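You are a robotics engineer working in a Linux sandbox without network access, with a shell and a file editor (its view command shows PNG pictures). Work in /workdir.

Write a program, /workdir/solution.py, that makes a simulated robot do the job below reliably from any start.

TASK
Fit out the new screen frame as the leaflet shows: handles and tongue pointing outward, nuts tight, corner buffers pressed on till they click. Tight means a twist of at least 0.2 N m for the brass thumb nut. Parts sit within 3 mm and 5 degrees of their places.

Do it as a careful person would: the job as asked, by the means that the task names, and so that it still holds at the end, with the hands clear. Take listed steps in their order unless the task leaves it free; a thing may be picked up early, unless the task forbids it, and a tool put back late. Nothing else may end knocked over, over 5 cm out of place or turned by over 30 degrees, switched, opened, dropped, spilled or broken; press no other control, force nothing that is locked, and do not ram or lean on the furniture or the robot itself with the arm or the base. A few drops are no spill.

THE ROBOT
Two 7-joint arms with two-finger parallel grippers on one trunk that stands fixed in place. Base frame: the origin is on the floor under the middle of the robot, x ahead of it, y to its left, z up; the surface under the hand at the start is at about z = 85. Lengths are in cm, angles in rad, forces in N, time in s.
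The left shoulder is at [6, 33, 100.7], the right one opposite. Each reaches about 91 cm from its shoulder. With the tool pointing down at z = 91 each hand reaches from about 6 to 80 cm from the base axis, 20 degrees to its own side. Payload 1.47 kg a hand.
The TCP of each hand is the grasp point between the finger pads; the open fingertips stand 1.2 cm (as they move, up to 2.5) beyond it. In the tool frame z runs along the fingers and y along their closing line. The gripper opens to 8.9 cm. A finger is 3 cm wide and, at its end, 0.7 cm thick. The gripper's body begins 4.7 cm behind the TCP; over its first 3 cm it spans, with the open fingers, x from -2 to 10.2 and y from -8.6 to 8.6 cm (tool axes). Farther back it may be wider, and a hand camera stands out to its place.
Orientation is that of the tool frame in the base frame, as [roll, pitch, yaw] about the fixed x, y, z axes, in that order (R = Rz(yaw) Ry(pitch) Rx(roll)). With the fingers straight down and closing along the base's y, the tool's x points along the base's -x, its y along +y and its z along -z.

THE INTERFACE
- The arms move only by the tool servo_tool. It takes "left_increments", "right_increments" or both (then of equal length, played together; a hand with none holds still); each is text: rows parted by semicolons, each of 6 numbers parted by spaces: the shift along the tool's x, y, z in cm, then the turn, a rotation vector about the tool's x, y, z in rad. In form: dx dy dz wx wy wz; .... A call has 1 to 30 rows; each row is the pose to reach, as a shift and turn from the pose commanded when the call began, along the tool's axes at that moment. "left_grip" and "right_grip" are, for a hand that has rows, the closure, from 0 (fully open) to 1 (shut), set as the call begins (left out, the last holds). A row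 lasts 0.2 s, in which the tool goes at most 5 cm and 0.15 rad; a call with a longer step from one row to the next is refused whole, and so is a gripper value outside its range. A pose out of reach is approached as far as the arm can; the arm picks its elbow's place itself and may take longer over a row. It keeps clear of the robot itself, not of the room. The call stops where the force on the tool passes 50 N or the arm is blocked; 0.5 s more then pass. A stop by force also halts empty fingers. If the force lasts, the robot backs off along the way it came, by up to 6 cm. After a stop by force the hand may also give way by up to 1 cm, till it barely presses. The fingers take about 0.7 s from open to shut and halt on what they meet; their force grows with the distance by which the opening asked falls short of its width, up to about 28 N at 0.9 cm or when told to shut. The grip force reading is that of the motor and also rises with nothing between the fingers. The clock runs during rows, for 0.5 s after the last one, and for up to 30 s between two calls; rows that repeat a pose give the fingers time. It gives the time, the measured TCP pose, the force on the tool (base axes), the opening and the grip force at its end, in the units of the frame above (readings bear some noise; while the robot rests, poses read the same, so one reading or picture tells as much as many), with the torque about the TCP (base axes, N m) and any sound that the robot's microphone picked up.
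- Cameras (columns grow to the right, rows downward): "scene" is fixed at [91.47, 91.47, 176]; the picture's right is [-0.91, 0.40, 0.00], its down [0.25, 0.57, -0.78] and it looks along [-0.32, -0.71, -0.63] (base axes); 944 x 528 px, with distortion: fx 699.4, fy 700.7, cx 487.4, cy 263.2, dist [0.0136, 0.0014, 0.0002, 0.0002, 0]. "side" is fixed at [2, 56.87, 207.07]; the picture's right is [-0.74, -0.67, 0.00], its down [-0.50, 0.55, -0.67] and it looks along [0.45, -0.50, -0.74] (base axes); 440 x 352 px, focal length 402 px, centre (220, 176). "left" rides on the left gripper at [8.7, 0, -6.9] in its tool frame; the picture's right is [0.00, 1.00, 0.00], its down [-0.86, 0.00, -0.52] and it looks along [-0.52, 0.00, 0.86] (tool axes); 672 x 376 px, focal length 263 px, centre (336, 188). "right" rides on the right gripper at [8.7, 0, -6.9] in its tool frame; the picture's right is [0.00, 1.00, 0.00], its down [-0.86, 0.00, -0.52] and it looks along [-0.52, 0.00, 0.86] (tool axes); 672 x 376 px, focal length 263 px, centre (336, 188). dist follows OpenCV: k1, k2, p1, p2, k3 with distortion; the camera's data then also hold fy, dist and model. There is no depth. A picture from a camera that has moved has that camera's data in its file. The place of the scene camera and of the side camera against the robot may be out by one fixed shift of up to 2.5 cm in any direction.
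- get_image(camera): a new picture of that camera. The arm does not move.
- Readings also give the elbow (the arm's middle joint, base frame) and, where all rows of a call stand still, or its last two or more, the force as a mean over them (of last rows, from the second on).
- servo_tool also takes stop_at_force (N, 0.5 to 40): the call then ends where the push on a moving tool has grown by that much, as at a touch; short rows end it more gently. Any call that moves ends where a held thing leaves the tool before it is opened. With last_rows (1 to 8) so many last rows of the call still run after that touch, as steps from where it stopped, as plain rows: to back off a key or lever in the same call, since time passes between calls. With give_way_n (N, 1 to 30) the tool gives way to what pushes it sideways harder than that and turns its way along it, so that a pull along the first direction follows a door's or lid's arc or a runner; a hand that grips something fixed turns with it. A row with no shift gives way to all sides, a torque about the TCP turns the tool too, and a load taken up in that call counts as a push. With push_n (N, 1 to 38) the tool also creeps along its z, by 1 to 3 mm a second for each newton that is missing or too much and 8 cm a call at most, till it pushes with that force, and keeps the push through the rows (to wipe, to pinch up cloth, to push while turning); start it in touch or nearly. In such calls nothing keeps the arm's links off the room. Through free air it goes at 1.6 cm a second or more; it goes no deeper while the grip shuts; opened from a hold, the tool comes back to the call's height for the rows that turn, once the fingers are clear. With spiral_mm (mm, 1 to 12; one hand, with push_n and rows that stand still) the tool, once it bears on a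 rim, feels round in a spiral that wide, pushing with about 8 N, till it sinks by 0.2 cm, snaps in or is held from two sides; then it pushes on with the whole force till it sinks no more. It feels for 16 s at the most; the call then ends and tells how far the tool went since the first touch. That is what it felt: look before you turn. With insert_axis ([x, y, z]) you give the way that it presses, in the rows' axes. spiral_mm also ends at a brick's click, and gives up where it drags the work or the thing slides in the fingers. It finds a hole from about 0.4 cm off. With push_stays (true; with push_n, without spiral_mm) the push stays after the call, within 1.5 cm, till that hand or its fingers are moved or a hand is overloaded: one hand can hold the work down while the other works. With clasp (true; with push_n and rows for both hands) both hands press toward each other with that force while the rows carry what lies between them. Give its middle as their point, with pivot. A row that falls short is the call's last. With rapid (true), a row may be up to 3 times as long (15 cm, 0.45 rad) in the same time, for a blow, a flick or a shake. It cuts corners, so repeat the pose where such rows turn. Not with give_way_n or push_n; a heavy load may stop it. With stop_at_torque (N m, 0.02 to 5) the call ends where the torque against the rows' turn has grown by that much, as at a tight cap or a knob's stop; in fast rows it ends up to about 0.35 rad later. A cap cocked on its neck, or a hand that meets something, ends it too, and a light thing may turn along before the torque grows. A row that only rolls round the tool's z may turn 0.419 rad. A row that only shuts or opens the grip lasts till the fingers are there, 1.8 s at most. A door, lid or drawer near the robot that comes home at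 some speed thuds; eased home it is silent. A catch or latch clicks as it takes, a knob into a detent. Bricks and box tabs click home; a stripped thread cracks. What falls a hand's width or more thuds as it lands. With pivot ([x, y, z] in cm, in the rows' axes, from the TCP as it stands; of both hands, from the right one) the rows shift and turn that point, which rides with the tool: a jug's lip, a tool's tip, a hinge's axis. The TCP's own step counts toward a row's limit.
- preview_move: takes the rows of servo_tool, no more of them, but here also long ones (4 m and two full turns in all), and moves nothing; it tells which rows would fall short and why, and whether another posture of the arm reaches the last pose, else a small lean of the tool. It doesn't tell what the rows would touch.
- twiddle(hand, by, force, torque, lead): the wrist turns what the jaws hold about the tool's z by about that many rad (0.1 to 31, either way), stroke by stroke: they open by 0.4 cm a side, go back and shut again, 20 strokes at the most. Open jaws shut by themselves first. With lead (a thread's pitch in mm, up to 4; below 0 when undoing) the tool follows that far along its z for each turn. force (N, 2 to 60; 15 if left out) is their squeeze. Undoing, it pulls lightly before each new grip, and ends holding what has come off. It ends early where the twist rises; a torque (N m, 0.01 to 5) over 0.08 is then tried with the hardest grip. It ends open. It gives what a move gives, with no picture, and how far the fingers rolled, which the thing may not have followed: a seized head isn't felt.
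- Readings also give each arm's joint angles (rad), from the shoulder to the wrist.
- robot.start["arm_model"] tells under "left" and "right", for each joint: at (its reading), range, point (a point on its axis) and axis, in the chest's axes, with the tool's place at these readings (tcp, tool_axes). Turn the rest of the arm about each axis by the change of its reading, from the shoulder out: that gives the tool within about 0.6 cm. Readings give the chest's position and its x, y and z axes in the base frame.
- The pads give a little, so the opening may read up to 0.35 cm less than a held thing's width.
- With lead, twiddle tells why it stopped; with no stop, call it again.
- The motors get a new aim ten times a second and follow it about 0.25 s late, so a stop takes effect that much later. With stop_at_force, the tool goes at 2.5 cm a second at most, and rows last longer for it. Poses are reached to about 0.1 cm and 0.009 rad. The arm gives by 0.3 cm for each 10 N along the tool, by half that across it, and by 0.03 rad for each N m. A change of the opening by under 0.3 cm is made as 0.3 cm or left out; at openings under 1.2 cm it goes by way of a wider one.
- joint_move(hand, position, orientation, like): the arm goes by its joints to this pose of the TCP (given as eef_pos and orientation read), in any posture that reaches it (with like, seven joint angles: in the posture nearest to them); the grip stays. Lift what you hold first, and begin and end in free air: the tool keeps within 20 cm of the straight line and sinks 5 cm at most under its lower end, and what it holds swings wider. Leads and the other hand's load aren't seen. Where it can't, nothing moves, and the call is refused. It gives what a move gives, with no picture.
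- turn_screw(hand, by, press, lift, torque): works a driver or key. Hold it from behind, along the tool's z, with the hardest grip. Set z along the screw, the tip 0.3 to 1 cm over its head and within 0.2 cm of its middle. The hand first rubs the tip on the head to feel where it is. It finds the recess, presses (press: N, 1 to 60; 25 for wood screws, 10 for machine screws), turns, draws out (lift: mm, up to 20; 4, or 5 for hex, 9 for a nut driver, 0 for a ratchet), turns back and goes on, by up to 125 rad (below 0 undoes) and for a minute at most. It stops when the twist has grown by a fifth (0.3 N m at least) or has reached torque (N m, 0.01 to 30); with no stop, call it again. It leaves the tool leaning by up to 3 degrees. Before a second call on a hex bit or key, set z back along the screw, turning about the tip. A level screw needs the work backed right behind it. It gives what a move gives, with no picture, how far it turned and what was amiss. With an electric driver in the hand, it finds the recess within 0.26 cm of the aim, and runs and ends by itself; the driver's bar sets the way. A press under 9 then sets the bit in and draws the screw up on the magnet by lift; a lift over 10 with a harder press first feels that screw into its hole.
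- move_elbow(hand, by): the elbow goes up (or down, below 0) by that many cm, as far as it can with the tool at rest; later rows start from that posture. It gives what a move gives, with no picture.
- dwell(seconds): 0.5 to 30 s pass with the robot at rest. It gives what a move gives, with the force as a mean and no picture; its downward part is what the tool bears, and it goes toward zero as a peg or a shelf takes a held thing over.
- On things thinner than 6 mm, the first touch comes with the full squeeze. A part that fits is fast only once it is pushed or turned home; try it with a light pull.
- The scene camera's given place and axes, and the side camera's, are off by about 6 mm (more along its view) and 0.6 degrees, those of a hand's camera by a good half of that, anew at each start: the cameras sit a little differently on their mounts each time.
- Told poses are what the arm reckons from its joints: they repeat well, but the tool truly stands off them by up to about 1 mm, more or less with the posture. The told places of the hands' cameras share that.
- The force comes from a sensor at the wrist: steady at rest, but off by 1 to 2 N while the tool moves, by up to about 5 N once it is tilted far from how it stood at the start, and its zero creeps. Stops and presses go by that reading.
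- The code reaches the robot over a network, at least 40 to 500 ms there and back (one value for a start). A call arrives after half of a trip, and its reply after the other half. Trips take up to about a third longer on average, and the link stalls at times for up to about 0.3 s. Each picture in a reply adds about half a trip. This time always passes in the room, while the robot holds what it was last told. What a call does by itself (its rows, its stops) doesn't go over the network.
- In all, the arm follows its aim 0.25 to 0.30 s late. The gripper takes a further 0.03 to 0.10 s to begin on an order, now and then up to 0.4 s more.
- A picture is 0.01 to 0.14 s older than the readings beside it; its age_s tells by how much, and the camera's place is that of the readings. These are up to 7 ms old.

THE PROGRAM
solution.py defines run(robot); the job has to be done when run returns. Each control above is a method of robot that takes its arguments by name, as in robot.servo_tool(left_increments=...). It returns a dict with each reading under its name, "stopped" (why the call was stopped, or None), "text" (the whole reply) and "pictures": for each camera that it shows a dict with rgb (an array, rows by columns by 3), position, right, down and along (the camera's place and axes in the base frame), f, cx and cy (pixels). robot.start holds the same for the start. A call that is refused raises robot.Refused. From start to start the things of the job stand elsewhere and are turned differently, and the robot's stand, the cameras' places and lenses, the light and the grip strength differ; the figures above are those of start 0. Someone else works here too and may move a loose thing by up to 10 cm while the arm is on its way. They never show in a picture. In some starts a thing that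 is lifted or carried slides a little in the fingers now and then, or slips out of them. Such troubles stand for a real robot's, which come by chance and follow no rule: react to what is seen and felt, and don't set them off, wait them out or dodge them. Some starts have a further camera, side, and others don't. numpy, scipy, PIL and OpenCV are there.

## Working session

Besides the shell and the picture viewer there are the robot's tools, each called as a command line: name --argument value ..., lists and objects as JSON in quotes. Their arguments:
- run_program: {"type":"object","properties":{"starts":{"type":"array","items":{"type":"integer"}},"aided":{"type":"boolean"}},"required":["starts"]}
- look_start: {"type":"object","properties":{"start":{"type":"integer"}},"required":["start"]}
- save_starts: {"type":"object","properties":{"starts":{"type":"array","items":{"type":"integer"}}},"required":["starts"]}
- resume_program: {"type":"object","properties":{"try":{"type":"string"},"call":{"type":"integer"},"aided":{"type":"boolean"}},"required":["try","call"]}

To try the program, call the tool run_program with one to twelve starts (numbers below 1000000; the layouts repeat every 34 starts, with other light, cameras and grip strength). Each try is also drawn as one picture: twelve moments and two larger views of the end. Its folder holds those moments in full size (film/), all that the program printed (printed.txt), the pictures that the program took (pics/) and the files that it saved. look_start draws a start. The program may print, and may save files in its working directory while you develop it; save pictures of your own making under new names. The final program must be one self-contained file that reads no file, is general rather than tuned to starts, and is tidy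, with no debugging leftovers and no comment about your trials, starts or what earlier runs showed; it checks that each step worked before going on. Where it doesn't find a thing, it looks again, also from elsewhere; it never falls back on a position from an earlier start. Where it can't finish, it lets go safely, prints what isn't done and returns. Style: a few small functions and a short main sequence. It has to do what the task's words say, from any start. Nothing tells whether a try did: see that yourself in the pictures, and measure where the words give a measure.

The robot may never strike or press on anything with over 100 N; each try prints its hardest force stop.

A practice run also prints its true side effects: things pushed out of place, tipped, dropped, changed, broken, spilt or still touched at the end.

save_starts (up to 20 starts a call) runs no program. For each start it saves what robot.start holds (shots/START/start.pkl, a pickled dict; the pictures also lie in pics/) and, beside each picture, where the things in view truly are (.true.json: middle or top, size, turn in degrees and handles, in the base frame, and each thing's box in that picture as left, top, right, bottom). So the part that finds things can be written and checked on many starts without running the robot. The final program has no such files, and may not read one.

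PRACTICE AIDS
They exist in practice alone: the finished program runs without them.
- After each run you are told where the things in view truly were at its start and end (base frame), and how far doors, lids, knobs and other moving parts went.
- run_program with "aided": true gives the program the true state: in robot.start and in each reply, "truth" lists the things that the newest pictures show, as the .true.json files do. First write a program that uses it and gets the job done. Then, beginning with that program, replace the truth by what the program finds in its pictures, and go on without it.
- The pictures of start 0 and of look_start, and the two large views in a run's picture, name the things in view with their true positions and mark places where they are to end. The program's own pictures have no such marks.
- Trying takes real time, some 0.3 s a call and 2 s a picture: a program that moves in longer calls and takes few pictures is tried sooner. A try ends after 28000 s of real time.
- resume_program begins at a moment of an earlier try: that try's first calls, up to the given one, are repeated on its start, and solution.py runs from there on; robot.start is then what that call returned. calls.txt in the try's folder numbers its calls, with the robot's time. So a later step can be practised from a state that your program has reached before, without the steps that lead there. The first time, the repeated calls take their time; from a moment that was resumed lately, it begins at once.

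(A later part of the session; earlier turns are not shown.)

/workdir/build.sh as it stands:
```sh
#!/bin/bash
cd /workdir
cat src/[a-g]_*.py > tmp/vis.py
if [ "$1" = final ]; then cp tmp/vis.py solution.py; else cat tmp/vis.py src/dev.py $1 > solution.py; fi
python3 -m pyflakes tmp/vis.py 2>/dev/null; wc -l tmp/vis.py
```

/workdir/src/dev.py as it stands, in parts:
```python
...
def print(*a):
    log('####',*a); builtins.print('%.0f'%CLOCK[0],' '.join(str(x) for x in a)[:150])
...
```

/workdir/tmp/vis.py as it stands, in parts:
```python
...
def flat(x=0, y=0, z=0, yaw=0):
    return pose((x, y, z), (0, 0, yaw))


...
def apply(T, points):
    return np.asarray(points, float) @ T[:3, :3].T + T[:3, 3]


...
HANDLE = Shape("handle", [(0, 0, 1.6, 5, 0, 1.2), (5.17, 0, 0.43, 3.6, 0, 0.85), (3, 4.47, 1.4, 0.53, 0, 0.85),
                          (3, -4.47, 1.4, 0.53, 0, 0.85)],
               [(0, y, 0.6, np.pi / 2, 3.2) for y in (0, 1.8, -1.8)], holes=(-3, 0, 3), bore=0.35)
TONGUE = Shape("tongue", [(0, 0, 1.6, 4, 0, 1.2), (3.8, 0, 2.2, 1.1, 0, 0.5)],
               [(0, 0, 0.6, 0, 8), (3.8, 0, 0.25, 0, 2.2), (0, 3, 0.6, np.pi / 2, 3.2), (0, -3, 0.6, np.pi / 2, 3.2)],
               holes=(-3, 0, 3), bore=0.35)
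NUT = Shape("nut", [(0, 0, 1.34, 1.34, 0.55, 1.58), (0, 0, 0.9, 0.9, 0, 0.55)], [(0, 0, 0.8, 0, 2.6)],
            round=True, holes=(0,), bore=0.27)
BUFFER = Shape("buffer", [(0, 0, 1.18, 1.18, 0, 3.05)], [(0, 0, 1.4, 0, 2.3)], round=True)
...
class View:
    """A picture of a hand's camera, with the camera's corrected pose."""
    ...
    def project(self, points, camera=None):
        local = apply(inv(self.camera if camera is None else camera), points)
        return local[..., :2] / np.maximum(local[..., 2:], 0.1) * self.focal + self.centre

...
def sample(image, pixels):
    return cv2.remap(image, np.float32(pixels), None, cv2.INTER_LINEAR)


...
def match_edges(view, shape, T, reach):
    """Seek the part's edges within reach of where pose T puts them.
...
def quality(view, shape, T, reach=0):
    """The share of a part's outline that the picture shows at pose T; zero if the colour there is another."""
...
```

```bash
cd /workdir; ./build.sh; grep -c "test drop" solution.py; cp -r src tmp/src_v2
```

```text
884 tmp/vis.py
0
```

run_program --starts '[58,59,60,61,62,63,64,65,66,67,68,69]'

```text
start 58: the program ran to its end; ended at 1114 s after 573 calls; force stops 0; side effects: none; picture: runs/030_start58/film.png
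truly, at the start (base frame, cm): screen handle middle [74.0, 32.5, 87.6], turned -90.0 degrees; screen handle middle [74.0, 22.2, 87.6], turned -90.0 degrees; register tongue middle [75.8, -25.0, 86.8], turned 180.0 degrees; brass thumb nut middle [67.0, -19.0, 87.0], turned -90.0 degrees; brass thumb nut middle [67.0, -25.0, 87.0], turned -90.0 degrees; brass thumb nut middle [67.0, -31.0, 87.0], turned -90.0 degrees; corner buffer middle [61.0, 34.5, 87.8], turned -90.0 degrees; corner buffer middle [61.0, -19.0, 87.8], turned -90.0 degrees; corner buffer middle [61.0, -25.0, 87.8], turned -90.0 degrees; corner buffer middle [61.0, -31.0, 87.8], turned -90.0 degrees; front panel of the first station middle [42.7, -68.2, 85.0], its own corners [[38.8, -52.5, 85.0], [38.4, -82.5, 85.0], [49.0, -84.9, 85.0], [50.2, -53.1, 85.0]], 100% lying open; first near wing screw middle [18.8, -69.6, 87.5], turned to 0.0 degrees (shut 0.0, open 180.0); first near register stop middle [19.2, -69.6, 84.3], slid to 0.0 (shut -4.0, open 4.0); middle panel of the first station middle [58.9, -69.7, 85.0], its own corners [[55.0, -54.2, 85.0], [54.7, -84.0, 85.0], [65.1, -86.0, 85.0], [66.4, -55.0, 85.0]], 100% lying open; screen parts board middle [65.0, 1.0, 86.0], turned -90.0 degrees; new screen frame middle [67.5, 1.0, 88.3], turned -90.0 degrees
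truly, at the end (base frame, cm): screen handle middle [67.5, 14.3, 89.2], turned 90.0 degrees; screen handle middle [67.5, -12.3, 89.2], turned -90.0 degrees; register tongue middle [56.0, 1.1, 89.2], turned 180.0 degrees; brass thumb nut middle [67.5, 12.3, 90.6], turned -143.0 degrees; brass thumb nut middle [58.2, 1.0, 90.6], turned -105.0 degrees; brass thumb nut middle [67.5, -10.3, 90.6], turned -85.0 degrees; corner buffer middle [76.8, 12.3, 90.2], turned -102.0 degrees; corner buffer middle [58.2, 12.3, 90.2], turned -47.0 degrees; corner buffer middle [76.8, -10.3, 90.2], turned -74.0 degrees; corner buffer middle [58.2, -10.3, 90.2], turned -57.0 degrees; small squeegee middle [53.7, 57.0, 88.4], turned -90.0 degrees; front panel of the first station middle [42.7, -68.2, 85.0], its own corners [[38.8, -52.5, 85.0], [38.4, -82.5, 85.0], [49.0, -84.9, 85.0], [50.2, -53.1, 85.0]], 100% lying open; first near wing screw middle [18.8, -69.6, 87.5], turned to 0.0 degrees (shut 0.0, open 180.0); middle panel of the first station middle [58.9, -69.7, 85.0], its own corners [[55.0, -54.2, 85.0], [54.7, -84.0, 85.0], [65.1, -86.0, 85.0], [66.4, -55.0, 85.0]], 100% lying open; sample screen middle [72.5, 57.0, 86.3], turned -90.0 degrees; first near register stop middle [19.2, -69.6, 84.3], slid to 0.0 (shut -4.0, open 4.0)
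truly, parts that move: first near wing screw turns from 0 (shut) to 180 (open) degrees: 0 at the start, 0 to 0 on the way, 0 at the end; first near register stop slides from -40 (shut) to 40 (open) mm: 0 at the start, 0 to 0 on the way, 0 at the end
330 Trying again: stopped in row 9 (left hand): the held thing left the tool; the commanded pose is now the measured one
980 Trying again: the buffer is no longer there
1107 The frame is fitted out.

start 59: the program ran to its end; ended at 1042 s after 580 calls; force stops 0; side effects: none; picture: runs/030_start59/film.png
truly, at the start (base frame, cm): screen handle middle [74.0, 32.5, 87.6], turned -90.0 degrees; screen handle middle [74.0, 22.2, 87.6], turned -90.0 degrees; register tongue middle [75.8, -25.0, 86.8], turned 180.0 degrees; brass thumb nut middle [67.0, -19.0, 87.0], turned -90.0 degrees; brass thumb nut middle [67.0, -25.0, 87.0], turned -90.0 degrees; brass thumb nut middle [67.0, -31.0, 87.0], turned -90.0 degrees; corner buffer middle [61.0, 34.5, 87.8], turned -90.0 degrees; corner buffer middle [61.0, -19.0, 87.8], turned -90.0 degrees; corner buffer middle [61.0, -25.0, 87.8], turned -90.0 degrees; corner buffer middle [61.0, -31.0, 87.8], turned -90.0 degrees; screen parts board middle [65.0, 1.0, 86.0], turned -90.0 degrees; new screen frame middle [67.5, 1.0, 88.3], turned -90.0 degrees
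truly, at the end (base frame, cm): screen handle middle [67.5, 14.3, 89.2], turned 90.0 degrees; screen handle middle [67.4, -12.3, 89.2], turned -90.0 degrees; register tongue middle [55.9, 1.0, 89.2], turned 180.0 degrees; brass thumb nut middle [67.4, 12.3, 90.6], turned -149.0 degrees; brass thumb nut middle [67.4, -10.3, 90.6], turned -101.0 degrees; brass thumb nut middle [58.1, 1.0, 90.6], turned -92.0 degrees; corner buffer middle [58.1, 12.3, 90.2], turned -109.0 degrees; corner buffer middle [76.7, 12.3, 90.2], turned -88.0 degrees; corner buffer middle [76.7, -10.3, 90.2], turned -70.0 degrees; corner buffer middle [58.1, -10.3, 90.2], turned -70.0 degrees; small squeegee middle [53.7, 57.0, 88.4], turned -90.0 degrees; front panel of the first station middle [42.7, -68.2, 85.0], its own corners [[38.8, -52.5, 85.0], [38.4, -82.5, 85.0], [49.0, -84.9, 85.0], [50.2, -53.1, 85.0]], 100% lying open; first near wing screw middle [18.8, -69.6, 87.5], turned to 0.0 degrees (shut 0.0, open 180.0); middle panel of the first station middle [58.9, -69.7, 85.0], its own corners [[55.0, -54.2, 85.0], [54.7, -84.0, 85.0], [65.1, -86.0, 85.0], [66.4, -55.0, 85.0]], 100% lying open; sample screen middle [72.5, 57.0, 86.3], turned -90.0 degrees; first near register stop middle [19.2, -69.6, 84.3], slid to 0.0 (shut -4.0, open 4.0)
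truly, parts that move: first near register stop slides from -40 (shut) to 40 (open) mm: 0 at the start, 0 to 0 on the way, 0 at the end; first near wing screw turns from 0 (shut) to 180 (open) degrees: 0 at the start, 0 to 0 on the way, 0 at the end
790 Trying again: the buffer is no longer there
842 Trying again: the buffer has shifted in the fingers
1035 The frame is fitted out.

start 60: the program ran to its end; ended at 904 s after 518 calls; force stops 0; side effects: none; picture: runs/030_start60/film.png
truly, at the start (base frame, cm): screen handle middle [74.0, 32.5, 87.6], turned -90.0 degrees; screen handle middle [74.0, 22.2, 87.6], turned -90.0 degrees; register tongue middle [75.8, -25.0, 86.8], turned 180.0 degrees; brass thumb nut middle [67.0, -19.0, 87.0], turned -90.0 degrees; brass thumb nut middle [67.0, -25.0, 87.0], turned -90.0 degrees; brass thumb nut middle [67.0, -31.0, 87.0], turned -90.0 degrees; corner buffer middle [61.0, 34.5, 87.8], turned -90.0 degrees; corner buffer middle [61.0, -19.0, 87.8], turned -90.0 degrees; corner buffer middle [61.0, -25.0, 87.8], turned -90.0 degrees; corner buffer middle [61.0, -31.0, 87.8], turned -90.0 degrees; screen parts board middle [65.0, 1.0, 86.0], turned -90.0 degrees; new screen frame middle [67.5, 1.0, 88.3], turned -90.0 degrees
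truly, at the end (base frame, cm): screen handle middle [67.5, 14.3, 89.2], turned 90.0 degrees; screen handle middle [67.5, -12.3, 89.2], turned -90.0 degrees; register tongue middle [56.0, 0.9, 89.2], turned -180.0 degrees; brass thumb nut middle [67.5, 12.3, 90.6], turned -149.0 degrees; brass thumb nut middle [67.5, -10.3, 90.6], turned -121.0 degrees; brass thumb nut middle [58.2, 1.0, 90.6], turned -105.0 degrees; corner buffer middle [76.8, 12.3, 90.2], turned -81.0 degrees; corner buffer middle [76.8, -10.3, 90.2], turned -82.0 degrees; corner buffer middle [58.2, 12.3, 90.2], turned -54.0 degrees; corner buffer middle [58.2, -10.3, 90.2], turned -60.0 degrees; small squeegee middle [53.7, 57.0, 88.4], turned -90.0 degrees; front panel of the first station middle [42.7, -68.2, 85.0], its own corners [[38.8, -52.5, 85.0], [38.4, -82.5, 85.0], [49.0, -84.9, 85.0], [50.2, -53.1, 85.0]], 100% lying open; first near wing screw middle [18.8, -69.6, 87.5], turned to 0.0 degrees (shut 0.0, open 180.0); middle panel of the first station middle [58.9, -69.7, 85.0], its own corners [[55.0, -54.2, 85.0], [54.7, -84.0, 85.0], [65.1, -86.0, 85.0], [66.4, -55.0, 85.0]], 100% lying open; sample screen middle [72.5, 57.0, 86.3], turned -90.0 degrees; first near register stop middle [19.2, -69.6, 84.3], slid to 0.0 (shut -4.0, open 4.0)
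truly, parts that move: first near wing screw turns from 0 (shut) to 180 (open) degrees: 0 at the start, 0 to 0 on the way, 0 at the end; first near register stop slides from -40 (shut) to 40 (open) mm: 0 at the start, 0 to 0 on the way, 0 at the end
898 The frame is fitted out.

start 61: the program ran to its end; ended at 953 s after 516 calls; force stops 0; side effects: none; picture: runs/030_start61/film.png
truly, at the start (base frame, cm): screen handle middle [74.0, 32.5, 87.6], turned -90.0 degrees; screen handle middle [74.0, 22.2, 87.6], turned -90.0 degrees; register tongue middle [75.8, -25.0, 86.8], turned 180.0 degrees; brass thumb nut middle [67.0, -19.0, 87.0], turned -90.0 degrees; brass thumb nut middle [67.0, -25.0, 87.0], turned -90.0 degrees; brass thumb nut middle [67.0, -31.0, 87.0], turned -90.0 degrees; corner buffer middle [61.0, 34.5, 87.8], turned -90.0 degrees; corner buffer middle [61.0, -19.0, 87.8], turned -90.0 degrees; corner buffer middle [61.0, -25.0, 87.8], turned -90.0 degrees; corner buffer middle [61.0, -31.0, 87.8], turned -90.0 degrees; front panel of the first station middle [42.7, -68.2, 85.0], its own corners [[38.8, -52.5, 85.0], [38.4, -82.5, 85.0], [49.0, -84.9, 85.0], [50.2, -53.1, 85.0]], 100% lying open; first near register stop middle [19.2, -69.6, 84.3], slid to 0.0 (shut -4.0, open 4.0); middle panel of the first station middle [58.9, -69.7, 85.0], its own corners [[55.0, -54.2, 85.0], [54.7, -84.0, 85.0], [65.1, -86.0, 85.0], [66.4, -55.0, 85.0]], 100% lying open; screen parts board middle [65.0, 1.0, 86.0], turned -90.0 degrees; new screen frame middle [67.5, 1.0, 88.3], turned -90.0 degrees
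truly, at the end (base frame, cm): screen handle middle [67.6, 14.3, 89.2], turned 90.0 degrees; screen handle middle [67.5, -12.3, 89.2], turned -90.0 degrees; register tongue middle [56.1, 1.0, 89.2], turned 180.0 degrees; brass thumb nut middle [67.5, 12.3, 90.6], turned 112.0 degrees; brass thumb nut middle [67.5, -10.3, 90.6], turned -98.0 degrees; brass thumb nut middle [58.2, 1.0, 90.6], turned -81.0 degrees; corner buffer middle [76.8, 12.3, 90.2], turned -86.0 degrees; corner buffer middle [76.8, -10.3, 90.2], turned -83.0 degrees; corner buffer middle [58.2, 12.3, 90.2], turned -56.0 degrees; corner buffer middle [58.2, -10.3, 90.2], turned -64.0 degrees; small squeegee middle [53.7, 57.0, 88.4], turned -90.0 degrees; front panel of the first station middle [42.7, -68.2, 85.0], its own corners [[38.8, -52.5, 85.0], [38.4, -82.5, 85.0], [49.0, -84.9, 85.0], [50.2, -53.1, 85.0]], 100% lying open; first near wing screw middle [18.8, -69.6, 87.5], turned to 0.0 degrees (shut 0.0, open 180.0); middle panel of the first station middle [58.9, -69.7, 85.0], its own corners [[55.0, -54.2, 85.0], [54.7, -84.0, 85.0], [65.1, -86.0, 85.0], [66.4, -55.0, 85.0]], 100% lying open; sample screen middle [72.5, 57.0, 86.3], turned -90.0 degrees; first near register stop middle [19.2, -69.6, 84.3], slid to 0.0 (shut -4.0, open 4.0)
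truly, parts that move: first near register stop slides from -40 (shut) to 40 (open) mm: 0 at the start, 0 to 0 on the way, 0 at the end; first near wing screw turns from 0 (shut) to 180 (open) degrees: 0 at the start, 0 to 0 on the way, 0 at the end
945 The frame is fitted out.

start 62: the program ran to its end; ended at 865 s after 516 calls; force stops 0; side effects: none; picture: runs/030_start62/film.png
truly, at the start (base frame, cm): screen handle middle [74.0, 32.5, 87.6], turned -90.0 degrees; screen handle middle [74.0, 22.2, 87.6], turned -90.0 degrees; register tongue middle [75.8, -25.0, 86.8], turned 180.0 degrees; brass thumb nut middle [67.0, -19.0, 87.0], turned -90.0 degrees; brass thumb nut middle [67.0, -25.0, 87.0], turned -90.0 degrees; brass thumb nut middle [67.0, -31.0, 87.0], turned -90.0 degrees; corner buffer middle [61.0, 34.5, 87.8], turned -90.0 degrees; corner buffer middle [61.0, -19.0, 87.8], turned -90.0 degrees; corner buffer middle [61.0, -25.0, 87.8], turned -90.0 degrees; corner buffer middle [61.0, -31.0, 87.8], turned -90.0 degrees; front panel of the first station middle [42.7, -68.2, 85.0], its own corners [[38.8, -52.5, 85.0], [38.4, -82.5, 85.0], [49.0, -84.9, 85.0], [50.2, -53.1, 85.0]], 100% lying open; first near wing screw middle [18.8, -69.6, 87.5], turned to 0.0 degrees (shut 0.0, open 180.0); first near register stop middle [19.2, -69.6, 84.3], slid to 0.0 (shut -4.0, open 4.0); middle panel of the first station middle [58.9, -69.7, 85.0], its own corners [[55.0, -54.2, 85.0], [54.7, -84.0, 85.0], [65.1, -86.0, 85.0], [66.4, -55.0, 85.0]], 100% lying open; screen parts board middle [65.0, 1.0, 86.0], turned -90.0 degrees; new screen frame middle [67.5, 1.0, 88.3], turned -90.0 degrees
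truly, at the end (base frame, cm): screen handle middle [67.6, 14.2, 89.2], turned 89.0 degrees; screen handle middle [67.5, -12.4, 89.2], turned -90.0 degrees; register tongue middle [56.0, 1.0, 89.2], turned 180.0 degrees; brass thumb nut middle [67.5, 12.2, 90.6], turned -163.0 degrees; brass thumb nut middle [67.5, -10.4, 90.6], turned -133.0 degrees; brass thumb nut middle [58.2, 1.0, 90.6], turned -88.0 degrees; corner buffer middle [76.8, 12.2, 90.2], turned -85.0 degrees; corner buffer middle [76.8, -10.4, 90.2], turned -82.0 degrees; corner buffer middle [58.2, 12.3, 90.2], turned -49.0 degrees; corner buffer middle [58.2, -10.3, 90.2], turned -63.0 degrees; small squeegee middle [53.7, 57.0, 88.4], turned -90.0 degrees; front panel of the first station middle [42.7, -68.2, 85.0], its own corners [[38.8, -52.5, 85.0], [38.4, -82.5, 85.0], [49.0, -84.9, 85.0], [50.2, -53.1, 85.0]], 100% lying open; first near wing screw middle [18.8, -69.6, 87.5], turned to 0.0 degrees (shut 0.0, open 180.0); middle panel of the first station middle [58.9, -69.7, 85.0], its own corners [[55.0, -54.2, 85.0], [54.7, -84.0, 85.0], [65.1, -86.0, 85.0], [66.4, -55.0, 85.0]], 100% lying open; sample screen middle [72.5, 57.0, 86.3], turned -90.0 degrees; first near register stop middle [19.2, -69.6, 84.3], slid to 0.0 (shut -4.0, open 4.0)
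truly, parts that move: first near wing screw turns from 0 (shut) to 180 (open) degrees: 0 at the start, 0 to 0 on the way, 0 at the end; first near register stop slides from -40 (shut) to 40 (open) mm: 0 at the start, 0 to 0 on the way, 0 at the end
859 The frame is fitted out.

start 63: the program ran to its end; ended at 1175 s after 550 calls; force stops 0; side effects: none; picture: runs/030_start63/film.png
truly, at the start (base frame, cm): screen handle middle [74.0, 32.5, 87.6], turned -90.0 degrees; screen handle middle [74.0, 22.2, 87.6], turned -90.0 degrees; register tongue middle [75.8, -25.0, 86.8], turned 180.0 degrees; brass thumb nut middle [67.0, -19.0, 87.0], turned -90.0 degrees; brass thumb nut middle [67.0, -25.0, 87.0], turned -90.0 degrees; brass thumb nut middle [67.0, -31.0, 87.0], turned -90.0 degrees; corner buffer middle [61.0, 34.5, 87.8], turned -90.0 degrees; corner buffer middle [61.0, -19.0, 87.8], turned -90.0 degrees; corner buffer middle [61.0, -25.0, 87.8], turned -90.0 degrees; corner buffer middle [61.0, -31.0, 87.8], turned -90.0 degrees; front panel of the first station middle [42.7, -68.2, 85.0], its own corners [[38.8, -52.5, 85.0], [38.4, -82.5, 85.0], [49.0, -84.9, 85.0], [50.2, -53.1, 85.0]], 100% lying open; first near wing screw middle [18.8, -69.6, 87.5], turned to 0.0 degrees (shut 0.0, open 180.0); first near register stop middle [19.2, -69.6, 84.3], slid to 0.0 (shut -4.0, open 4.0); screen parts board middle [65.0, 1.0, 86.0], turned -90.0 degrees; middle panel of the first station middle [58.9, -69.7, 85.0], its own corners [[55.0, -54.2, 85.0], [54.7, -84.0, 85.0], [65.1, -86.0, 85.0], [66.4, -55.0, 85.0]], 100% lying open; new screen frame middle [67.5, 1.0, 88.3], turned -90.0 degrees
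truly, at the end (base frame, cm): screen handle middle [67.5, 14.3, 89.2], turned 90.0 degrees; screen handle middle [67.5, -12.3, 89.2], turned -90.0 degrees; register tongue middle [56.0, 1.0, 89.2], turned -180.0 degrees; brass thumb nut middle [67.5, 12.3, 90.6], turned -150.0 degrees; brass thumb nut middle [67.5, -10.3, 90.6], turned -106.0 degrees; brass thumb nut middle [58.2, 1.0, 90.6], turned -100.0 degrees; corner buffer middle [76.8, 12.3, 90.2], turned -80.0 degrees; corner buffer middle [58.2, -10.3, 90.2], turned -76.0 degrees; corner buffer middle [58.2, 12.3, 90.2], turned -55.0 degrees; corner buffer middle [76.8, -10.3, 90.2], turned -88.0 degrees; small squeegee middle [53.7, 57.0, 88.4], turned -90.0 degrees; front panel of the first station middle [42.7, -68.2, 85.0], its own corners [[38.8, -52.5, 85.0], [38.4, -82.5, 85.0], [49.0, -84.9, 85.0], [50.2, -53.1, 85.0]], 100% lying open; first near wing screw middle [18.8, -69.6, 87.5], turned to 0.0 degrees (shut 0.0, open 180.0); middle panel of the first station middle [58.9, -69.7, 85.0], its own corners [[55.0, -54.2, 85.0], [54.7, -84.0, 85.0], [65.1, -86.0, 85.0], [66.4, -55.0, 85.0]], 100% lying open; sample screen middle [72.5, 57.0, 86.3], turned -90.0 degrees; first near register stop middle [19.2, -69.6, 84.3], slid to 0.0 (shut -4.0, open 4.0)
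truly, parts that move: first near wing screw turns from 0 (shut) to 180 (open) degrees: 0 at the start, 0 to 0 on the way, 0 at the end; first near register stop slides from -40 (shut) to 40 (open) mm: 0 at the start, 0 to 0 on the way, 0 at the end
946 Trying again: the buffer has shifted in the fingers
1167 The frame is fitted out.

start 64: the program ran to its end; ended at 1109 s after 541 calls; force stops 0; side effects: none; picture: runs/030_start64/film.png
truly, at the start (base frame, cm): screen handle middle [74.0, 32.5, 87.6], turned -90.0 degrees; screen handle middle [74.0, 22.2, 87.6], turned -90.0 degrees; register tongue middle [75.8, -25.0, 86.8], turned 180.0 degrees; brass thumb nut middle [67.0, -19.0, 87.0], turned -90.0 degrees; brass thumb nut middle [67.0, -25.0, 87.0], turned -90.0 degrees; brass thumb nut middle [67.0, -31.0, 87.0], turned -90.0 degrees; corner buffer middle [61.0, 34.5, 87.8], turned -90.0 degrees; corner buffer middle [61.0, -19.0, 87.8], turned -90.0 degrees; corner buffer middle [61.0, -25.0, 87.8], turned -90.0 degrees; corner buffer middle [61.0, -31.0, 87.8], turned -90.0 degrees; small squeegee middle [53.7, 57.0, 88.4], turned -90.0 degrees
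truly, at the end (base frame, cm): screen handle middle [67.5, 14.3, 89.2], turned 90.0 degrees; screen handle middle [67.4, -12.3, 89.2], turned -90.0 degrees; register tongue middle [55.9, 1.0, 89.2], turned 179.0 degrees; brass thumb nut middle [67.4, 12.3, 90.6], turned -147.0 degrees; brass thumb nut middle [67.4, -10.3, 90.6], turned -105.0 degrees; brass thumb nut middle [58.1, 1.0, 90.6], turned -99.0 degrees; corner buffer middle [76.7, 12.3, 90.2], turned -131.0 degrees; corner buffer middle [58.1, -10.3, 90.2], turned -60.0 degrees; corner buffer middle [76.7, -10.3, 90.2], turned -89.0 degrees; corner buffer middle [58.1, 12.3, 90.2], turned -30.0 degrees; small squeegee middle [53.7, 57.0, 88.4], turned -90.0 degrees; front panel of the first station middle [42.7, -68.2, 85.0], its own corners [[38.8, -52.5, 85.0], [38.4, -82.5, 85.0], [49.0, -84.9, 85.0], [50.2, -53.1, 85.0]], 100% lying open; first near wing screw middle [18.8, -69.6, 87.5], turned to 0.0 degrees (shut 0.0, open 180.0); middle panel of the first station middle [58.9, -69.7, 85.0], its own corners [[55.0, -54.2, 85.0], [54.7, -84.0, 85.0], [65.1, -86.0, 85.0], [66.4, -55.0, 85.0]], 100% lying open; sample screen middle [72.5, 57.0, 86.3], turned -90.0 degrees; first near register stop middle [19.2, -69.6, 84.3], slid to 0.0 (shut -4.0, open 4.0)
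truly, parts that move: first near wing screw turns from 0 (shut) to 180 (open) degrees: 0 at the start, 0 to 0 on the way, 0 at the end; first near register stop slides from -40 (shut) to 40 (open) mm: 0 at the start, 0 to 0 on the way, 0 at the end
410 Trying again: the fingers met something
1102 The frame is fitted out.

start 65: the program ran to its end; ended at 1289 s after 659 calls; force stops 0; side effects: none; picture: runs/030_start65/film.png
truly, at the start (base frame, cm): screen handle middle [74.0, 32.5, 87.6], turned -90.0 degrees; screen handle middle [74.0, 22.2, 87.6], turned -90.0 degrees; register tongue middle [75.8, -25.0, 86.8], turned 180.0 degrees; brass thumb nut middle [67.0, -19.0, 87.0], turned -90.0 degrees; brass thumb nut middle [67.0, -25.0, 87.0], turned -90.0 degrees; brass thumb nut middle [67.0, -31.0, 87.0], turned -90.0 degrees; corner buffer middle [61.0, 34.5, 87.8], turned -90.0 degrees; corner buffer middle [61.0, -19.0, 87.8], turned -90.0 degrees; corner buffer middle [61.0, -25.0, 87.8], turned -90.0 degrees; corner buffer middle [61.0, -31.0, 87.8], turned -90.0 degrees; front panel of the first station middle [42.7, -68.2, 85.0], its own corners [[38.8, -52.4, 85.0], [38.4, -82.5, 85.0], [49.0, -84.9, 85.0], [50.2, -53.0, 85.0]], 100% lying open; first near wing screw middle [18.8, -69.6, 87.5], turned to 0.0 degrees (shut 0.0, open 180.0); first near register stop middle [19.3, -69.6, 84.3], slid to 0.0 (shut -4.0, open 4.0); middle panel of the first station middle [59.0, -69.7, 85.0], its own corners [[55.0, -54.1, 85.0], [54.7, -84.0, 85.0], [65.1, -86.0, 85.0], [66.4, -55.0, 85.0]], 100% lying open
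truly, at the end (base frame, cm): screen handle middle [67.5, 14.2, 89.2], turned 90.0 degrees; screen handle middle [67.5, -12.4, 89.2], turned -90.0 degrees; register tongue middle [55.9, 0.9, 89.2], turned 180.0 degrees; brass thumb nut middle [67.5, 12.2, 90.6], turned -135.0 degrees; brass thumb nut middle [58.2, 0.9, 90.6], turned -86.0 degrees; brass thumb nut middle [67.5, -10.4, 90.6], turned -97.0 degrees; corner buffer middle [76.8, 12.2, 90.2], turned -95.0 degrees; corner buffer middle [58.2, 12.2, 90.2], turned -48.0 degrees; corner buffer middle [76.8, -10.4, 90.2], turned -76.0 degrees; corner buffer middle [58.2, -10.4, 90.2], turned -69.0 degrees; small squeegee middle [53.7, 57.0, 88.4], turned -90.0 degrees; front panel of the first station middle [42.7, -68.2, 85.0], its own corners [[38.8, -52.4, 85.0], [38.4, -82.5, 85.0], [49.0, -84.9, 85.0], [50.2, -53.0, 85.0]], 100% lying open; first near wing screw middle [18.8, -69.6, 87.5], turned to 0.0 degrees (shut 0.0, open 180.0); middle panel of the first station middle [59.0, -69.7, 85.0], its own corners [[55.0, -54.1, 85.0], [54.7, -84.0, 85.0], [65.1, -86.0, 85.0], [66.4, -55.0, 85.0]], 100% lying open; sample screen middle [72.5, 57.0, 86.3], turned -90.0 degrees
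truly, parts that move: first near wing screw turns from 0 (shut) to 180 (open) degrees: 0 at the start, 0 to 0 on the way, 0 at the end; first near register stop slides from -40 (shut) to 40 (open) mm: 0 at the start, 0 to 0 on the way, 0 at the end
947 Trying again: the buffer is no longer there
990 Trying again: the buffer is no longer there
1033 Trying again: the buffer is no longer there
1087 Trying again: the buffer has shifted in the fingers
1143 Trying again: the buffer is no longer there
1282 The frame is fitted out.

start 66: the program ran to its end; ended at 1188 s after 641 calls; force stops 0; side effects: none; picture: runs/030_start66/film.png
truly, at the start (base frame, cm): screen handle middle [74.0, 32.5, 87.6], turned -90.0 degrees; screen handle middle [74.0, 22.2, 87.6], turned -90.0 degrees; register tongue middle [75.8, -25.0, 86.8], turned 180.0 degrees; brass thumb nut middle [67.0, -19.0, 87.0], turned -90.0 degrees; brass thumb nut middle [67.0, -25.0, 87.0], turned -90.0 degrees; brass thumb nut middle [67.0, -31.0, 87.0], turned -90.0 degrees; corner buffer middle [61.0, 34.5, 87.8], turned -90.0 degrees; corner buffer middle [61.0, -19.0, 87.8], turned -90.0 degrees; corner buffer middle [61.0, -25.0, 87.8], turned -90.0 degrees; corner buffer middle [61.0, -31.0, 87.8], turned -90.0 degrees; front panel of the first station middle [42.7, -68.2, 85.0], its own corners [[38.8, -52.5, 85.0], [38.4, -82.5, 85.0], [49.0, -84.9, 85.0], [50.2, -53.1, 85.0]], 100% lying open; first near wing screw middle [18.8, -69.6, 87.5], turned to 0.0 degrees (shut 0.0, open 180.0); small squeegee middle [53.7, 57.0, 88.4], turned -90.0 degrees; first near register stop middle [19.2, -69.6, 84.3], slid to 0.0 (shut -4.0, open 4.0); middle panel of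 the first station middle [58.9, -69.7, 85.0], its own corners [[55.0, -54.2, 85.0], [54.7, -84.0, 85.0], [65.1, -86.0, 85.0], [66.4, -55.0, 85.0]], 100% lying open
truly, at the end (base frame, cm): screen handle middle [67.6, 14.2, 89.2], turned 90.0 degrees; screen handle middle [67.4, -12.3, 89.2], turned -90.0 degrees; register tongue middle [56.0, 1.0, 89.2], turned 180.0 degrees; brass thumb nut middle [67.5, 12.3, 90.6], turned 160.0 degrees; brass thumb nut middle [67.5, -10.3, 90.6], turned -107.0 degrees; brass thumb nut middle [58.2, 1.0, 90.6], turned -97.0 degrees; corner buffer middle [76.8, 12.3, 90.2], turned -98.0 degrees; corner buffer middle [58.2, -10.3, 90.2], turned -71.0 degrees; corner buffer middle [76.8, -10.3, 90.2], turned -75.0 degrees; corner buffer middle [58.2, 12.3, 90.2], turned -56.0 degrees; small squeegee middle [53.7, 57.0, 88.4], turned -90.0 degrees; front panel of the first station middle [42.7, -68.2, 85.0], its own corners [[38.8, -52.5, 85.0], [38.4, -82.5, 85.0], [49.0, -84.9, 85.0], [50.2, -53.1, 85.0]], 100% lying open; first near wing screw middle [18.8, -69.6, 87.5], turned to 0.0 degrees (shut 0.0, open 180.0); middle panel of the first station middle [58.9, -69.7, 85.0], its own corners [[55.0, -54.2, 85.0], [54.7, -84.0, 85.0], [65.1, -86.0, 85.0], [66.4, -55.0, 85.0]], 100% lying open; sample screen middle [72.5, 57.0, 86.3], turned -90.0 degrees
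truly, parts that move: first near wing screw turns from 0 (shut) to 180 (open) degrees: 0 at the start, 0 to 0 on the way, 0 at the end; first near register stop slides from -40 (shut) to 40 (open) mm: 0 at the start, 0 to 0 on the way, 0 at the end
795 Trying again: the nut is no longer there
1023 Trying again: the buffer has shifted in the fingers
1182 The frame is fitted out.

start 67: the program ran to its end; ended at 1328 s after 766 calls; force stops 0; side effects: none; picture: runs/030_start67/film.png
truly, at the start (base frame, cm): screen handle middle [74.0, 32.5, 87.6], turned -90.0 degrees; screen handle middle [74.0, 22.2, 87.6], turned -90.0 degrees; register tongue middle [75.8, -25.0, 86.8], turned 180.0 degrees; brass thumb nut middle [67.0, -19.0, 87.0], turned -90.0 degrees; brass thumb nut middle [67.0, -25.0, 87.0], turned -90.0 degrees; brass thumb nut middle [67.0, -31.0, 87.0], turned -90.0 degrees; corner buffer middle [61.0, 34.5, 87.8], turned -90.0 degrees; corner buffer middle [61.0, -19.0, 87.8], turned -90.0 degrees; corner buffer middle [61.0, -25.0, 87.8], turned -90.0 degrees; corner buffer middle [61.0, -31.0, 87.8], turned -90.0 degrees; screen parts board middle [65.0, 1.0, 86.0], turned -90.0 degrees; new screen frame middle [67.5, 1.0, 88.3], turned -90.0 degrees
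truly, at the end (base frame, cm): screen handle middle [67.5, 14.3, 89.2], turned 90.0 degrees; screen handle middle [67.5, -12.3, 89.2], turned -90.0 degrees; register tongue middle [56.0, 1.0, 89.2], turned 180.0 degrees; brass thumb nut middle [67.5, 12.3, 90.6], turned -159.0 degrees; brass thumb nut middle [67.5, -10.3, 90.6], turned -105.0 degrees; brass thumb nut middle [58.2, 1.0, 90.6], turned -83.0 degrees; corner buffer middle [76.8, 12.3, 90.2], turned -108.0 degrees; corner buffer middle [61.0, -19.0, 87.8], turned -90.0 degrees; corner buffer middle [76.8, -10.3, 90.2], turned -77.0 degrees; corner buffer middle [52.0, 8.0, 87.8], turned -93.0 degrees; front panel of the first station middle [42.7, -68.2, 85.0], its own corners [[38.8, -52.5, 85.0], [38.4, -82.5, 85.0], [49.0, -84.9, 85.0], [50.2, -53.1, 85.0]], 100% lying open; first near wing screw middle [18.8, -69.6, 87.5], turned to 0.0 degrees (shut 0.0, open 180.0); middle panel of the first station middle [58.9, -69.7, 85.0], its own corners [[55.0, -54.2, 85.0], [54.7, -84.0, 85.0], [65.1, -86.0, 85.0], [66.4, -55.0, 85.0]], 100% lying open; sample screen middle [72.5, 57.0, 86.3], turned -90.0 degrees; first near register stop middle [19.2, -69.6, 84.3], slid to 0.0 (shut -4.0, open 4.0)
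truly, parts that move: first near wing screw turns from 0 (shut) to 180 (open) degrees: 0 at the start, 0 to 0 on the way, 0 at the end; first near register stop slides from -40 (shut) to 40 (open) mm: 0 at the start, 0 to 0 on the way, 0 at the end
849 Trying again: the buffer is no longer there
887 Trying again: the buffer is no longer there
935 Trying again: the buffer has shifted in the fingers
981 Trying again: the buffer has shifted in the fingers
1027 Trying again: the buffer has shifted in the fingers
1077 Trying again: the buffer has shifted in the fingers
1131 Trying again: the buffer is no longer there
1188 Trying again: the buffer has shifted in the fingers
1234 Trying again: the buffer has shifted in the fingers
1286 Trying again: the buffer has shifted in the fingers
1286 Stopped: the buffer could not be fitted. Not done: near right buffer, near left buffer.

start 68: the program ran to its end; ended at 1013 s after 518 calls; force stops 0; side effects: none; picture: runs/030_start68/film.png
truly, at the start (base frame, cm): screen handle middle [74.0, 32.5, 87.6], turned -90.0 degrees; screen handle middle [74.0, 22.2, 87.6], turned -90.0 degrees; register tongue middle [75.8, -25.0, 86.8], turned 180.0 degrees; brass thumb nut middle [67.0, -19.0, 87.0], turned -90.0 degrees; brass thumb nut middle [67.0, -25.0, 87.0], turned -90.0 degrees; brass thumb nut middle [67.0, -31.0, 87.0], turned -90.0 degrees; corner buffer middle [61.0, 34.5, 87.8], turned -90.0 degrees; corner buffer middle [61.0, -19.0, 87.8], turned -90.0 degrees; corner buffer middle [61.0, -25.0, 87.8], turned -90.0 degrees; corner buffer middle [61.0, -31.0, 87.8], turned -90.0 degrees; front panel of the first station middle [42.7, -68.2, 85.0], its own corners [[38.8, -52.5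, 85.0], [38.4, -82.5, 85.0], [49.0, -84.9, 85.0], [50.2, -53.1, 85.0]], 100% lying open; first near wing screw middle [18.8, -69.6, 87.5], turned to 0.0 degrees (shut 0.0, open 180.0); first near register stop middle [19.2, -69.6, 84.3], slid to 0.0 (shut -4.0, open 4.0); middle panel of the first station middle [58.9, -69.7, 85.0], its own corners [[55.0, -54.2, 85.0], [54.7, -84.0, 85.0], [65.1, -86.0, 85.0], [66.4, -55.0, 85.0]], 100% lying open; screen parts board middle [65.0, 1.0, 86.0], turned -90.0 degrees; new screen frame middle [67.5, 1.0, 88.3], turned -90.0 degrees
truly, at the end (base frame, cm): screen handle middle [67.4, 14.3, 89.2], turned 90.0 degrees; screen handle middle [67.4, -12.3, 89.2], turned -90.0 degrees; register tongue middle [56.0, 1.0, 89.2], turned -180.0 degrees; brass thumb nut middle [67.4, 12.3, 90.6], turned -153.0 degrees; brass thumb nut middle [67.4, -10.3, 90.6], turned -116.0 degrees; brass thumb nut middle [58.1, 1.0, 90.6], turned -99.0 degrees; corner buffer middle [76.7, 12.3, 90.2], turned -123.0 degrees; corner buffer middle [58.1, 12.3, 90.2], turned -49.0 degrees; corner buffer middle [76.7, -10.3, 90.2], turned -66.0 degrees; corner buffer middle [58.1, -10.3, 90.2], turned -64.0 degrees; small squeegee middle [53.7, 57.0, 88.4], turned -90.0 degrees; front panel of the first station middle [42.7, -68.2, 85.0], its own corners [[38.8, -52.5, 85.0], [38.4, -82.5, 85.0], [49.0, -84.9, 85.0], [50.2, -53.1, 85.0]], 100% lying open; first near wing screw middle [18.8, -69.6, 87.5], turned to 0.0 degrees (shut 0.0, open 180.0); middle panel of the first station middle [58.9, -69.7, 85.0], its own corners [[55.0, -54.2, 85.0], [54.7, -84.0, 85.0], [65.1, -86.0, 85.0], [66.4, -55.0, 85.0]], 100% lying open; sample screen middle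 [72.5, 57.0, 86.3], turned -90.0 degrees; first near register stop middle [19.2, -69.6, 84.3], slid to 0.0 (shut -4.0, open 4.0)
truly, parts that move: first near wing screw turns from 0 (shut) to 180 (open) degrees: 0 at the start, 0 to 0 on the way, 0 at the end; first near register stop slides from -40 (shut) to 40 (open) mm: 0 at the start, 0 to 0 on the way, 0 at the end
1005 The frame is fitted out.

start 69: the program ran to its end; ended at 927 s after 519 calls; force stops 0; side effects: none; picture: runs/030_start69/film.png
truly, at the start (base frame, cm): screen handle middle [74.0, 32.5, 87.6], turned -90.0 degrees; screen handle middle [74.0, 22.2, 87.6], turned -90.0 degrees; register tongue middle [75.8, -25.0, 86.8], turned 180.0 degrees; brass thumb nut middle [67.0, -19.0, 87.0], turned -90.0 degrees; brass thumb nut middle [67.0, -25.0, 87.0], turned -90.0 degrees; brass thumb nut middle [67.0, -31.0, 87.0], turned -90.0 degrees; corner buffer middle [61.0, 34.5, 87.8], turned -90.0 degrees; corner buffer middle [61.0, -19.0, 87.8], turned -90.0 degrees; corner buffer middle [61.0, -25.0, 87.8], turned -90.0 degrees; corner buffer middle [61.0, -31.0, 87.8], turned -90.0 degrees
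truly, at the end (base frame, cm): screen handle middle [67.5, 14.4, 89.2], turned 90.0 degrees; screen handle middle [67.4, -12.2, 89.2], turned -90.0 degrees; register tongue middle [55.9, 1.1, 89.2], turned 180.0 degrees; brass thumb nut middle [67.5, 12.4, 90.6], turned -142.0 degrees; brass thumb nut middle [67.5, -10.2, 90.6], turned -117.0 degrees; brass thumb nut middle [58.2, 1.1, 90.6], turned -102.0 degrees; corner buffer middle [76.8, 12.4, 90.2], turned -130.0 degrees; corner buffer middle [58.2, 12.4, 90.2], turned -52.0 degrees; corner buffer middle [58.2, -10.2, 90.2], turned -73.0 degrees; corner buffer middle [76.8, -10.2, 90.2], turned -69.0 degrees; small squeegee middle [53.7, 57.0, 88.4], turned -90.0 degrees; front panel of the first station middle [42.7, -68.2, 85.0], its own corners [[38.8, -52.5, 85.0], [38.4, -82.5, 85.0], [49.0, -84.9, 85.0], [50.2, -53.1, 85.0]], 100% lying open; first near wing screw middle [18.8, -69.6, 87.5], turned to 0.0 degrees (shut 0.0, open 180.0); middle panel of the first station middle [58.9, -69.7, 85.0], its own corners [[55.0, -54.2, 85.0], [54.7, -84.0, 85.0], [65.1, -86.0, 85.0], [66.4, -55.0, 85.0]], 100% lying open; sample screen middle [72.5, 57.0, 86.3], turned -90.0 degrees; first near register stop middle [19.2, -69.6, 84.3], slid to 0.0 (shut -4.0, open 4.0)
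truly, parts that move: first near register stop slides from -40 (shut) to 40 (open) mm: 0 at the start, 0 to 0 on the way, 0 at the end; first near wing screw turns from 0 (shut) to 180 (open) degrees: 0 at the start, 0 to 0 on the way, 0 at the end
920 The frame is fitted out.
```

```bash
cd /workdir; for s in 58 59 63 64 65 66 67; do echo "== $s"; grep -E -B2 "^#### Trying" runs/030_start$s/log.txt | grep -vE "^--" | cut -c1-140 | head -18; done
```

```text
== 58
 328.0 l carry<fit_part           p [73.97 34.35 95.1 ] e [-0.06 -0.02 -0.15] r 0.000 f [ 0.4  0.1 -0.8] mz -0.01 w 3.20 q3 0.1 q7 0.0  
 330.5 l carry<fit_part           p [71.45 25.95 95.14] e [ 3.51 11.73 -0.03] r 1.668 f [ 0.8 -0.1  0.2] mz 0.00 w 0.00 q3 0.3 q7 -1.0 stopp
#### Trying again: stopped in row 9 (left hand): the held thing left the tool; the commanded pose is now the measured one
   [v108_r_confirm]
      locate buffer NONE q False [ 61.01 -31.02  86.28]
#### Trying again: the buffer is no longer there
== 59
   [v090_l_confirm]
      locate buffer NONE q False [60.97 34.51 86.26]
#### Trying again: the buffer is no longer there
   [v099_l_align]
      locate buffer NONE q [0.48] [76.91 12.27 92.46]
#### Trying again: the buffer has shifted in the fingers
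== 63
   [v092_l_align]
      locate buffer NONE q [0.53] [76.68 12.33 92.61]
#### Trying again: the buffer has shifted in the fingers
== 64
      locate tongue q [0.94] [ 78.03 -25.03  86.26] tilt 0 d [ 0.   -0.02 -0.  ] [-0.001 -0.001 -0.001]  cpu 0.0
 410.5 r grasp<install            p [ 77.55 -25.    88.86] e [0.05 0.03 0.44] r 0.009 f [-0.3  0.3  4.2] mz 0.04 w 8.93 q3 0.1 q7 0.2  
#### Trying again: the fingers met something
== 65
   [v103_r_confirm]
      locate buffer NONE q False [ 61.05 -19.08  86.33]
#### Trying again: the buffer is no longer there
   [v111_r_confirm]
      locate buffer NONE q False [ 66.96 -25.21  86.31]
#### Trying again: the buffer is no longer there
   [v118_r_confirm]
      locate buffer NONE q False [ 61.06 -31.08  86.33]
#### Trying again: the buffer is no longer there
   [v127_r_align]
      locate buffer NONE q [0.3] [ 58.26 -10.44  92.61]
#### Trying again: the buffer has shifted in the fingers
   [v133_r_confirm]
      locate buffer NONE q False [51.95  7.88 86.3 ]
#### Trying again: the buffer is no longer there
== 66
   [v099_l_confirm]
      locate nut NONE q False [52.08 -5.97 86.25]
#### Trying again: the nut is no longer there
   [v118_r_align]
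      locate buffer NONE q [0.58] [ 76.78 -10.3   92.48]
#### Trying again: the buffer has shifted in the fingers
== 67
   [v100_r_confirm]
      locate buffer NONE q False [ 61.02 -31.05  86.34]
#### Trying again: the buffer is no longer there
   [v107_r_confirm]
      locate buffer NONE q False [ 61.03 -19.05  86.33]
#### Trying again: the buffer is no longer there
   [v116_r_align]
      locate buffer NONE q [0.25] [ 58.22 -10.3   92.61]
#### Trying again: the buffer has shifted in the fingers
   [v124_r_align]
      locate buffer NONE q [0.22] [ 58.18 -10.31  92.7 ]
#### Trying again: the buffer has shifted in the fingers
   [v132_r_align]
      locate buffer NONE q [0.26] [ 58.12 -10.27  92.66]
#### Trying again: the buffer has shifted in the fingers
   [v140_r_align]
      locate buffer NONE q [0.34] [ 58.2  -10.29  92.64]
#### Trying again: the buffer has shifted in the fingers
```

```bash
cd /workdir; cat tmp/mont.py; cat > tmp/show.py <<'E'
import sys,pickle; sys.path.insert(0,'/workdir/tmp')
from vis import *
SH={s.name:s for s in (HANDLE,TONGUE,NUT,BUFFER)}
def load(f):
    d=pickle.load(open(f,'rb')); v=View(d['pic'],d['mount'],d['tool'],d['w']); v.d=d; return v
def crop(v,shape,T,k=4,half=45,draw=True):
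    c=v.project(apply(T,shape.middle)); x0,y0=int(c[0]-half),int(c[1]-half)
    im=cv2.copyMakeBorder(v.d['pic']['rgb'],200,200,200,200,cv2.BORDER_CONSTANT)[y0+200:y0+200+2*half,x0+200:x0+200+2*half]
    im=np.uint8(255*(im/255.)**0.6)
    im=cv2.resize(im,None,fx=k,fy=k,interpolation=cv2.INTER_CUBIC)
    if draw:
        pts,n,found,off,outline=match_edges(v,shape,T,0)
        for p,o,ol in zip(v.project(apply(T,pts)),off,outline):
            cv2.circle(im,tuple(np.int32((p-(x0,y0)+0.5)*k)),2 if ol else 1,(0,255,0) if o<1.3 else (255,0,0),-1)
    return im
def sheet(ims,cols,name='tmp/m.png'):
    while len(ims)%cols: ims.append(ims[0]*0)
    cv2.imwrite(name,np.vstack([np.hstack(ims[i:i+cols]) for i in range(0,len(ims),cols)])[...,::-1])
E
cat > tmp/t_b.py <<'E'
from show import *
ims=[]
for f,p in [('58/v108_r_confirm',(61.01,-31.02,86.28)),('59/v090_l_confirm',(60.97,34.51,86.26)),('65/v103_r_confirm',(61.05,-19.08,86.33)),('67/v100_r_confirm',(61.02,-31.05,86.34)),
 ('59/v099_l_align',(76.91,12.27,92.46)),('63/v092_l_align',(76.68,12.33,92.61)),('65/v127_r_align',(58.26,-10.44,92.61)),('67/v116_r_align',(58.22,-10.3,92.61))]:
    v=load('runs/030_start%s.pkl'%f); T=flat(*p); ims.append(crop(v,BUFFER,T,3,55))
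    px=v.project(apply(T,np.array([[0,0,3.05],[0.5,0,3.05],[0,0.5,3.05]])))
    print(f,v.d['w'],sample(v.rgb,px[None]).round(0).tolist(),quality(v,BUFFER,T))
sheet(ims,4)
E
python3 tmp/t_b.py
```

```text
import sys,pickle,cv2,numpy as np
def load(f):
    if f.endswith('.pkl'):
        d=pickle.load(open(f,'rb')); return d.get('pic',d)['rgb'][:,:,::-1]
    return cv2.imread(f)
def sheet(ims,cols,out):
    h=max(i.shape[0] for i in ims);w=max(i.shape[1] for i in ims)
    ims=[np.pad(i,((0,h-i.shape[0]),(0,w-i.shape[1]),(0,0))) for i in ims]
    while len(ims)%cols: ims.append(ims[0]*0)
    cv2.imwrite(out,np.vstack([np.hstack(ims[i:i+cols]) for i in range(0,len(ims),cols)]))
if __name__=='__main__':
    out,cols,sc=sys.argv[1],int(sys.argv[2]),float(sys.argv[3])
    ims=[]
    for f in sys.argv[4:]:
        im=cv2.resize(load(f),None,fx=sc,fy=sc,interpolation=cv2.INTER_CUBIC if sc>1 else cv2.INTER_AREA)
        cv2.putText(im,'/'.join(f.split('/')[-2:])[4:-4],(3,14),0,0.5,(0,255,255),1)
        ims.append(im)
    sheet(ims,cols,out)
58/v108_r_confirm 3.53 [[[74.0, 63.0, 45.0], [65.0, 54.0, 37.0], [76.0, 63.0, 45.0]]] 0
59/v090_l_confirm 3.53 [[[92.0, 79.0, 54.0], [112.0, 96.0, 68.0], [93.0, 77.0, 55.0]]] 0
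65/v103_r_confirm 3.51 [[[146.0, 113.0, 76.0], [148.0, 113.0, 77.0], [148.0, 113.0, 76.0]]] 0
67/v100_r_confirm 3.51 [[[32.0, 29.0, 26.0], [36.0, 32.0, 29.0], [30.0, 26.0, 24.0]]] 0
59/v099_l_align 2.24 [[[55.0, 54.0, 51.0], [61.0, 60.0, 57.0], [48.0, 49.0, 47.0]]] 0.5787090221807243
63/v092_l_align 2.28 [[[45.0, 46.0, 44.0], [54.0, 55.0, 54.0], [39.0, 41.0, 39.0]]] 0.5815899496531219
65/v127_r_align 2.29 [[[9.0, 7.0, 6.0], [21.0, 17.0, 15.0], [6.0, 4.0, 2.0]]] 0
67/v116_r_align 2.29 [[[11.0, 9.0, 7.0], [22.0, 19.0, 17.0], [8.0, 7.0, 6.0]]] 0
```

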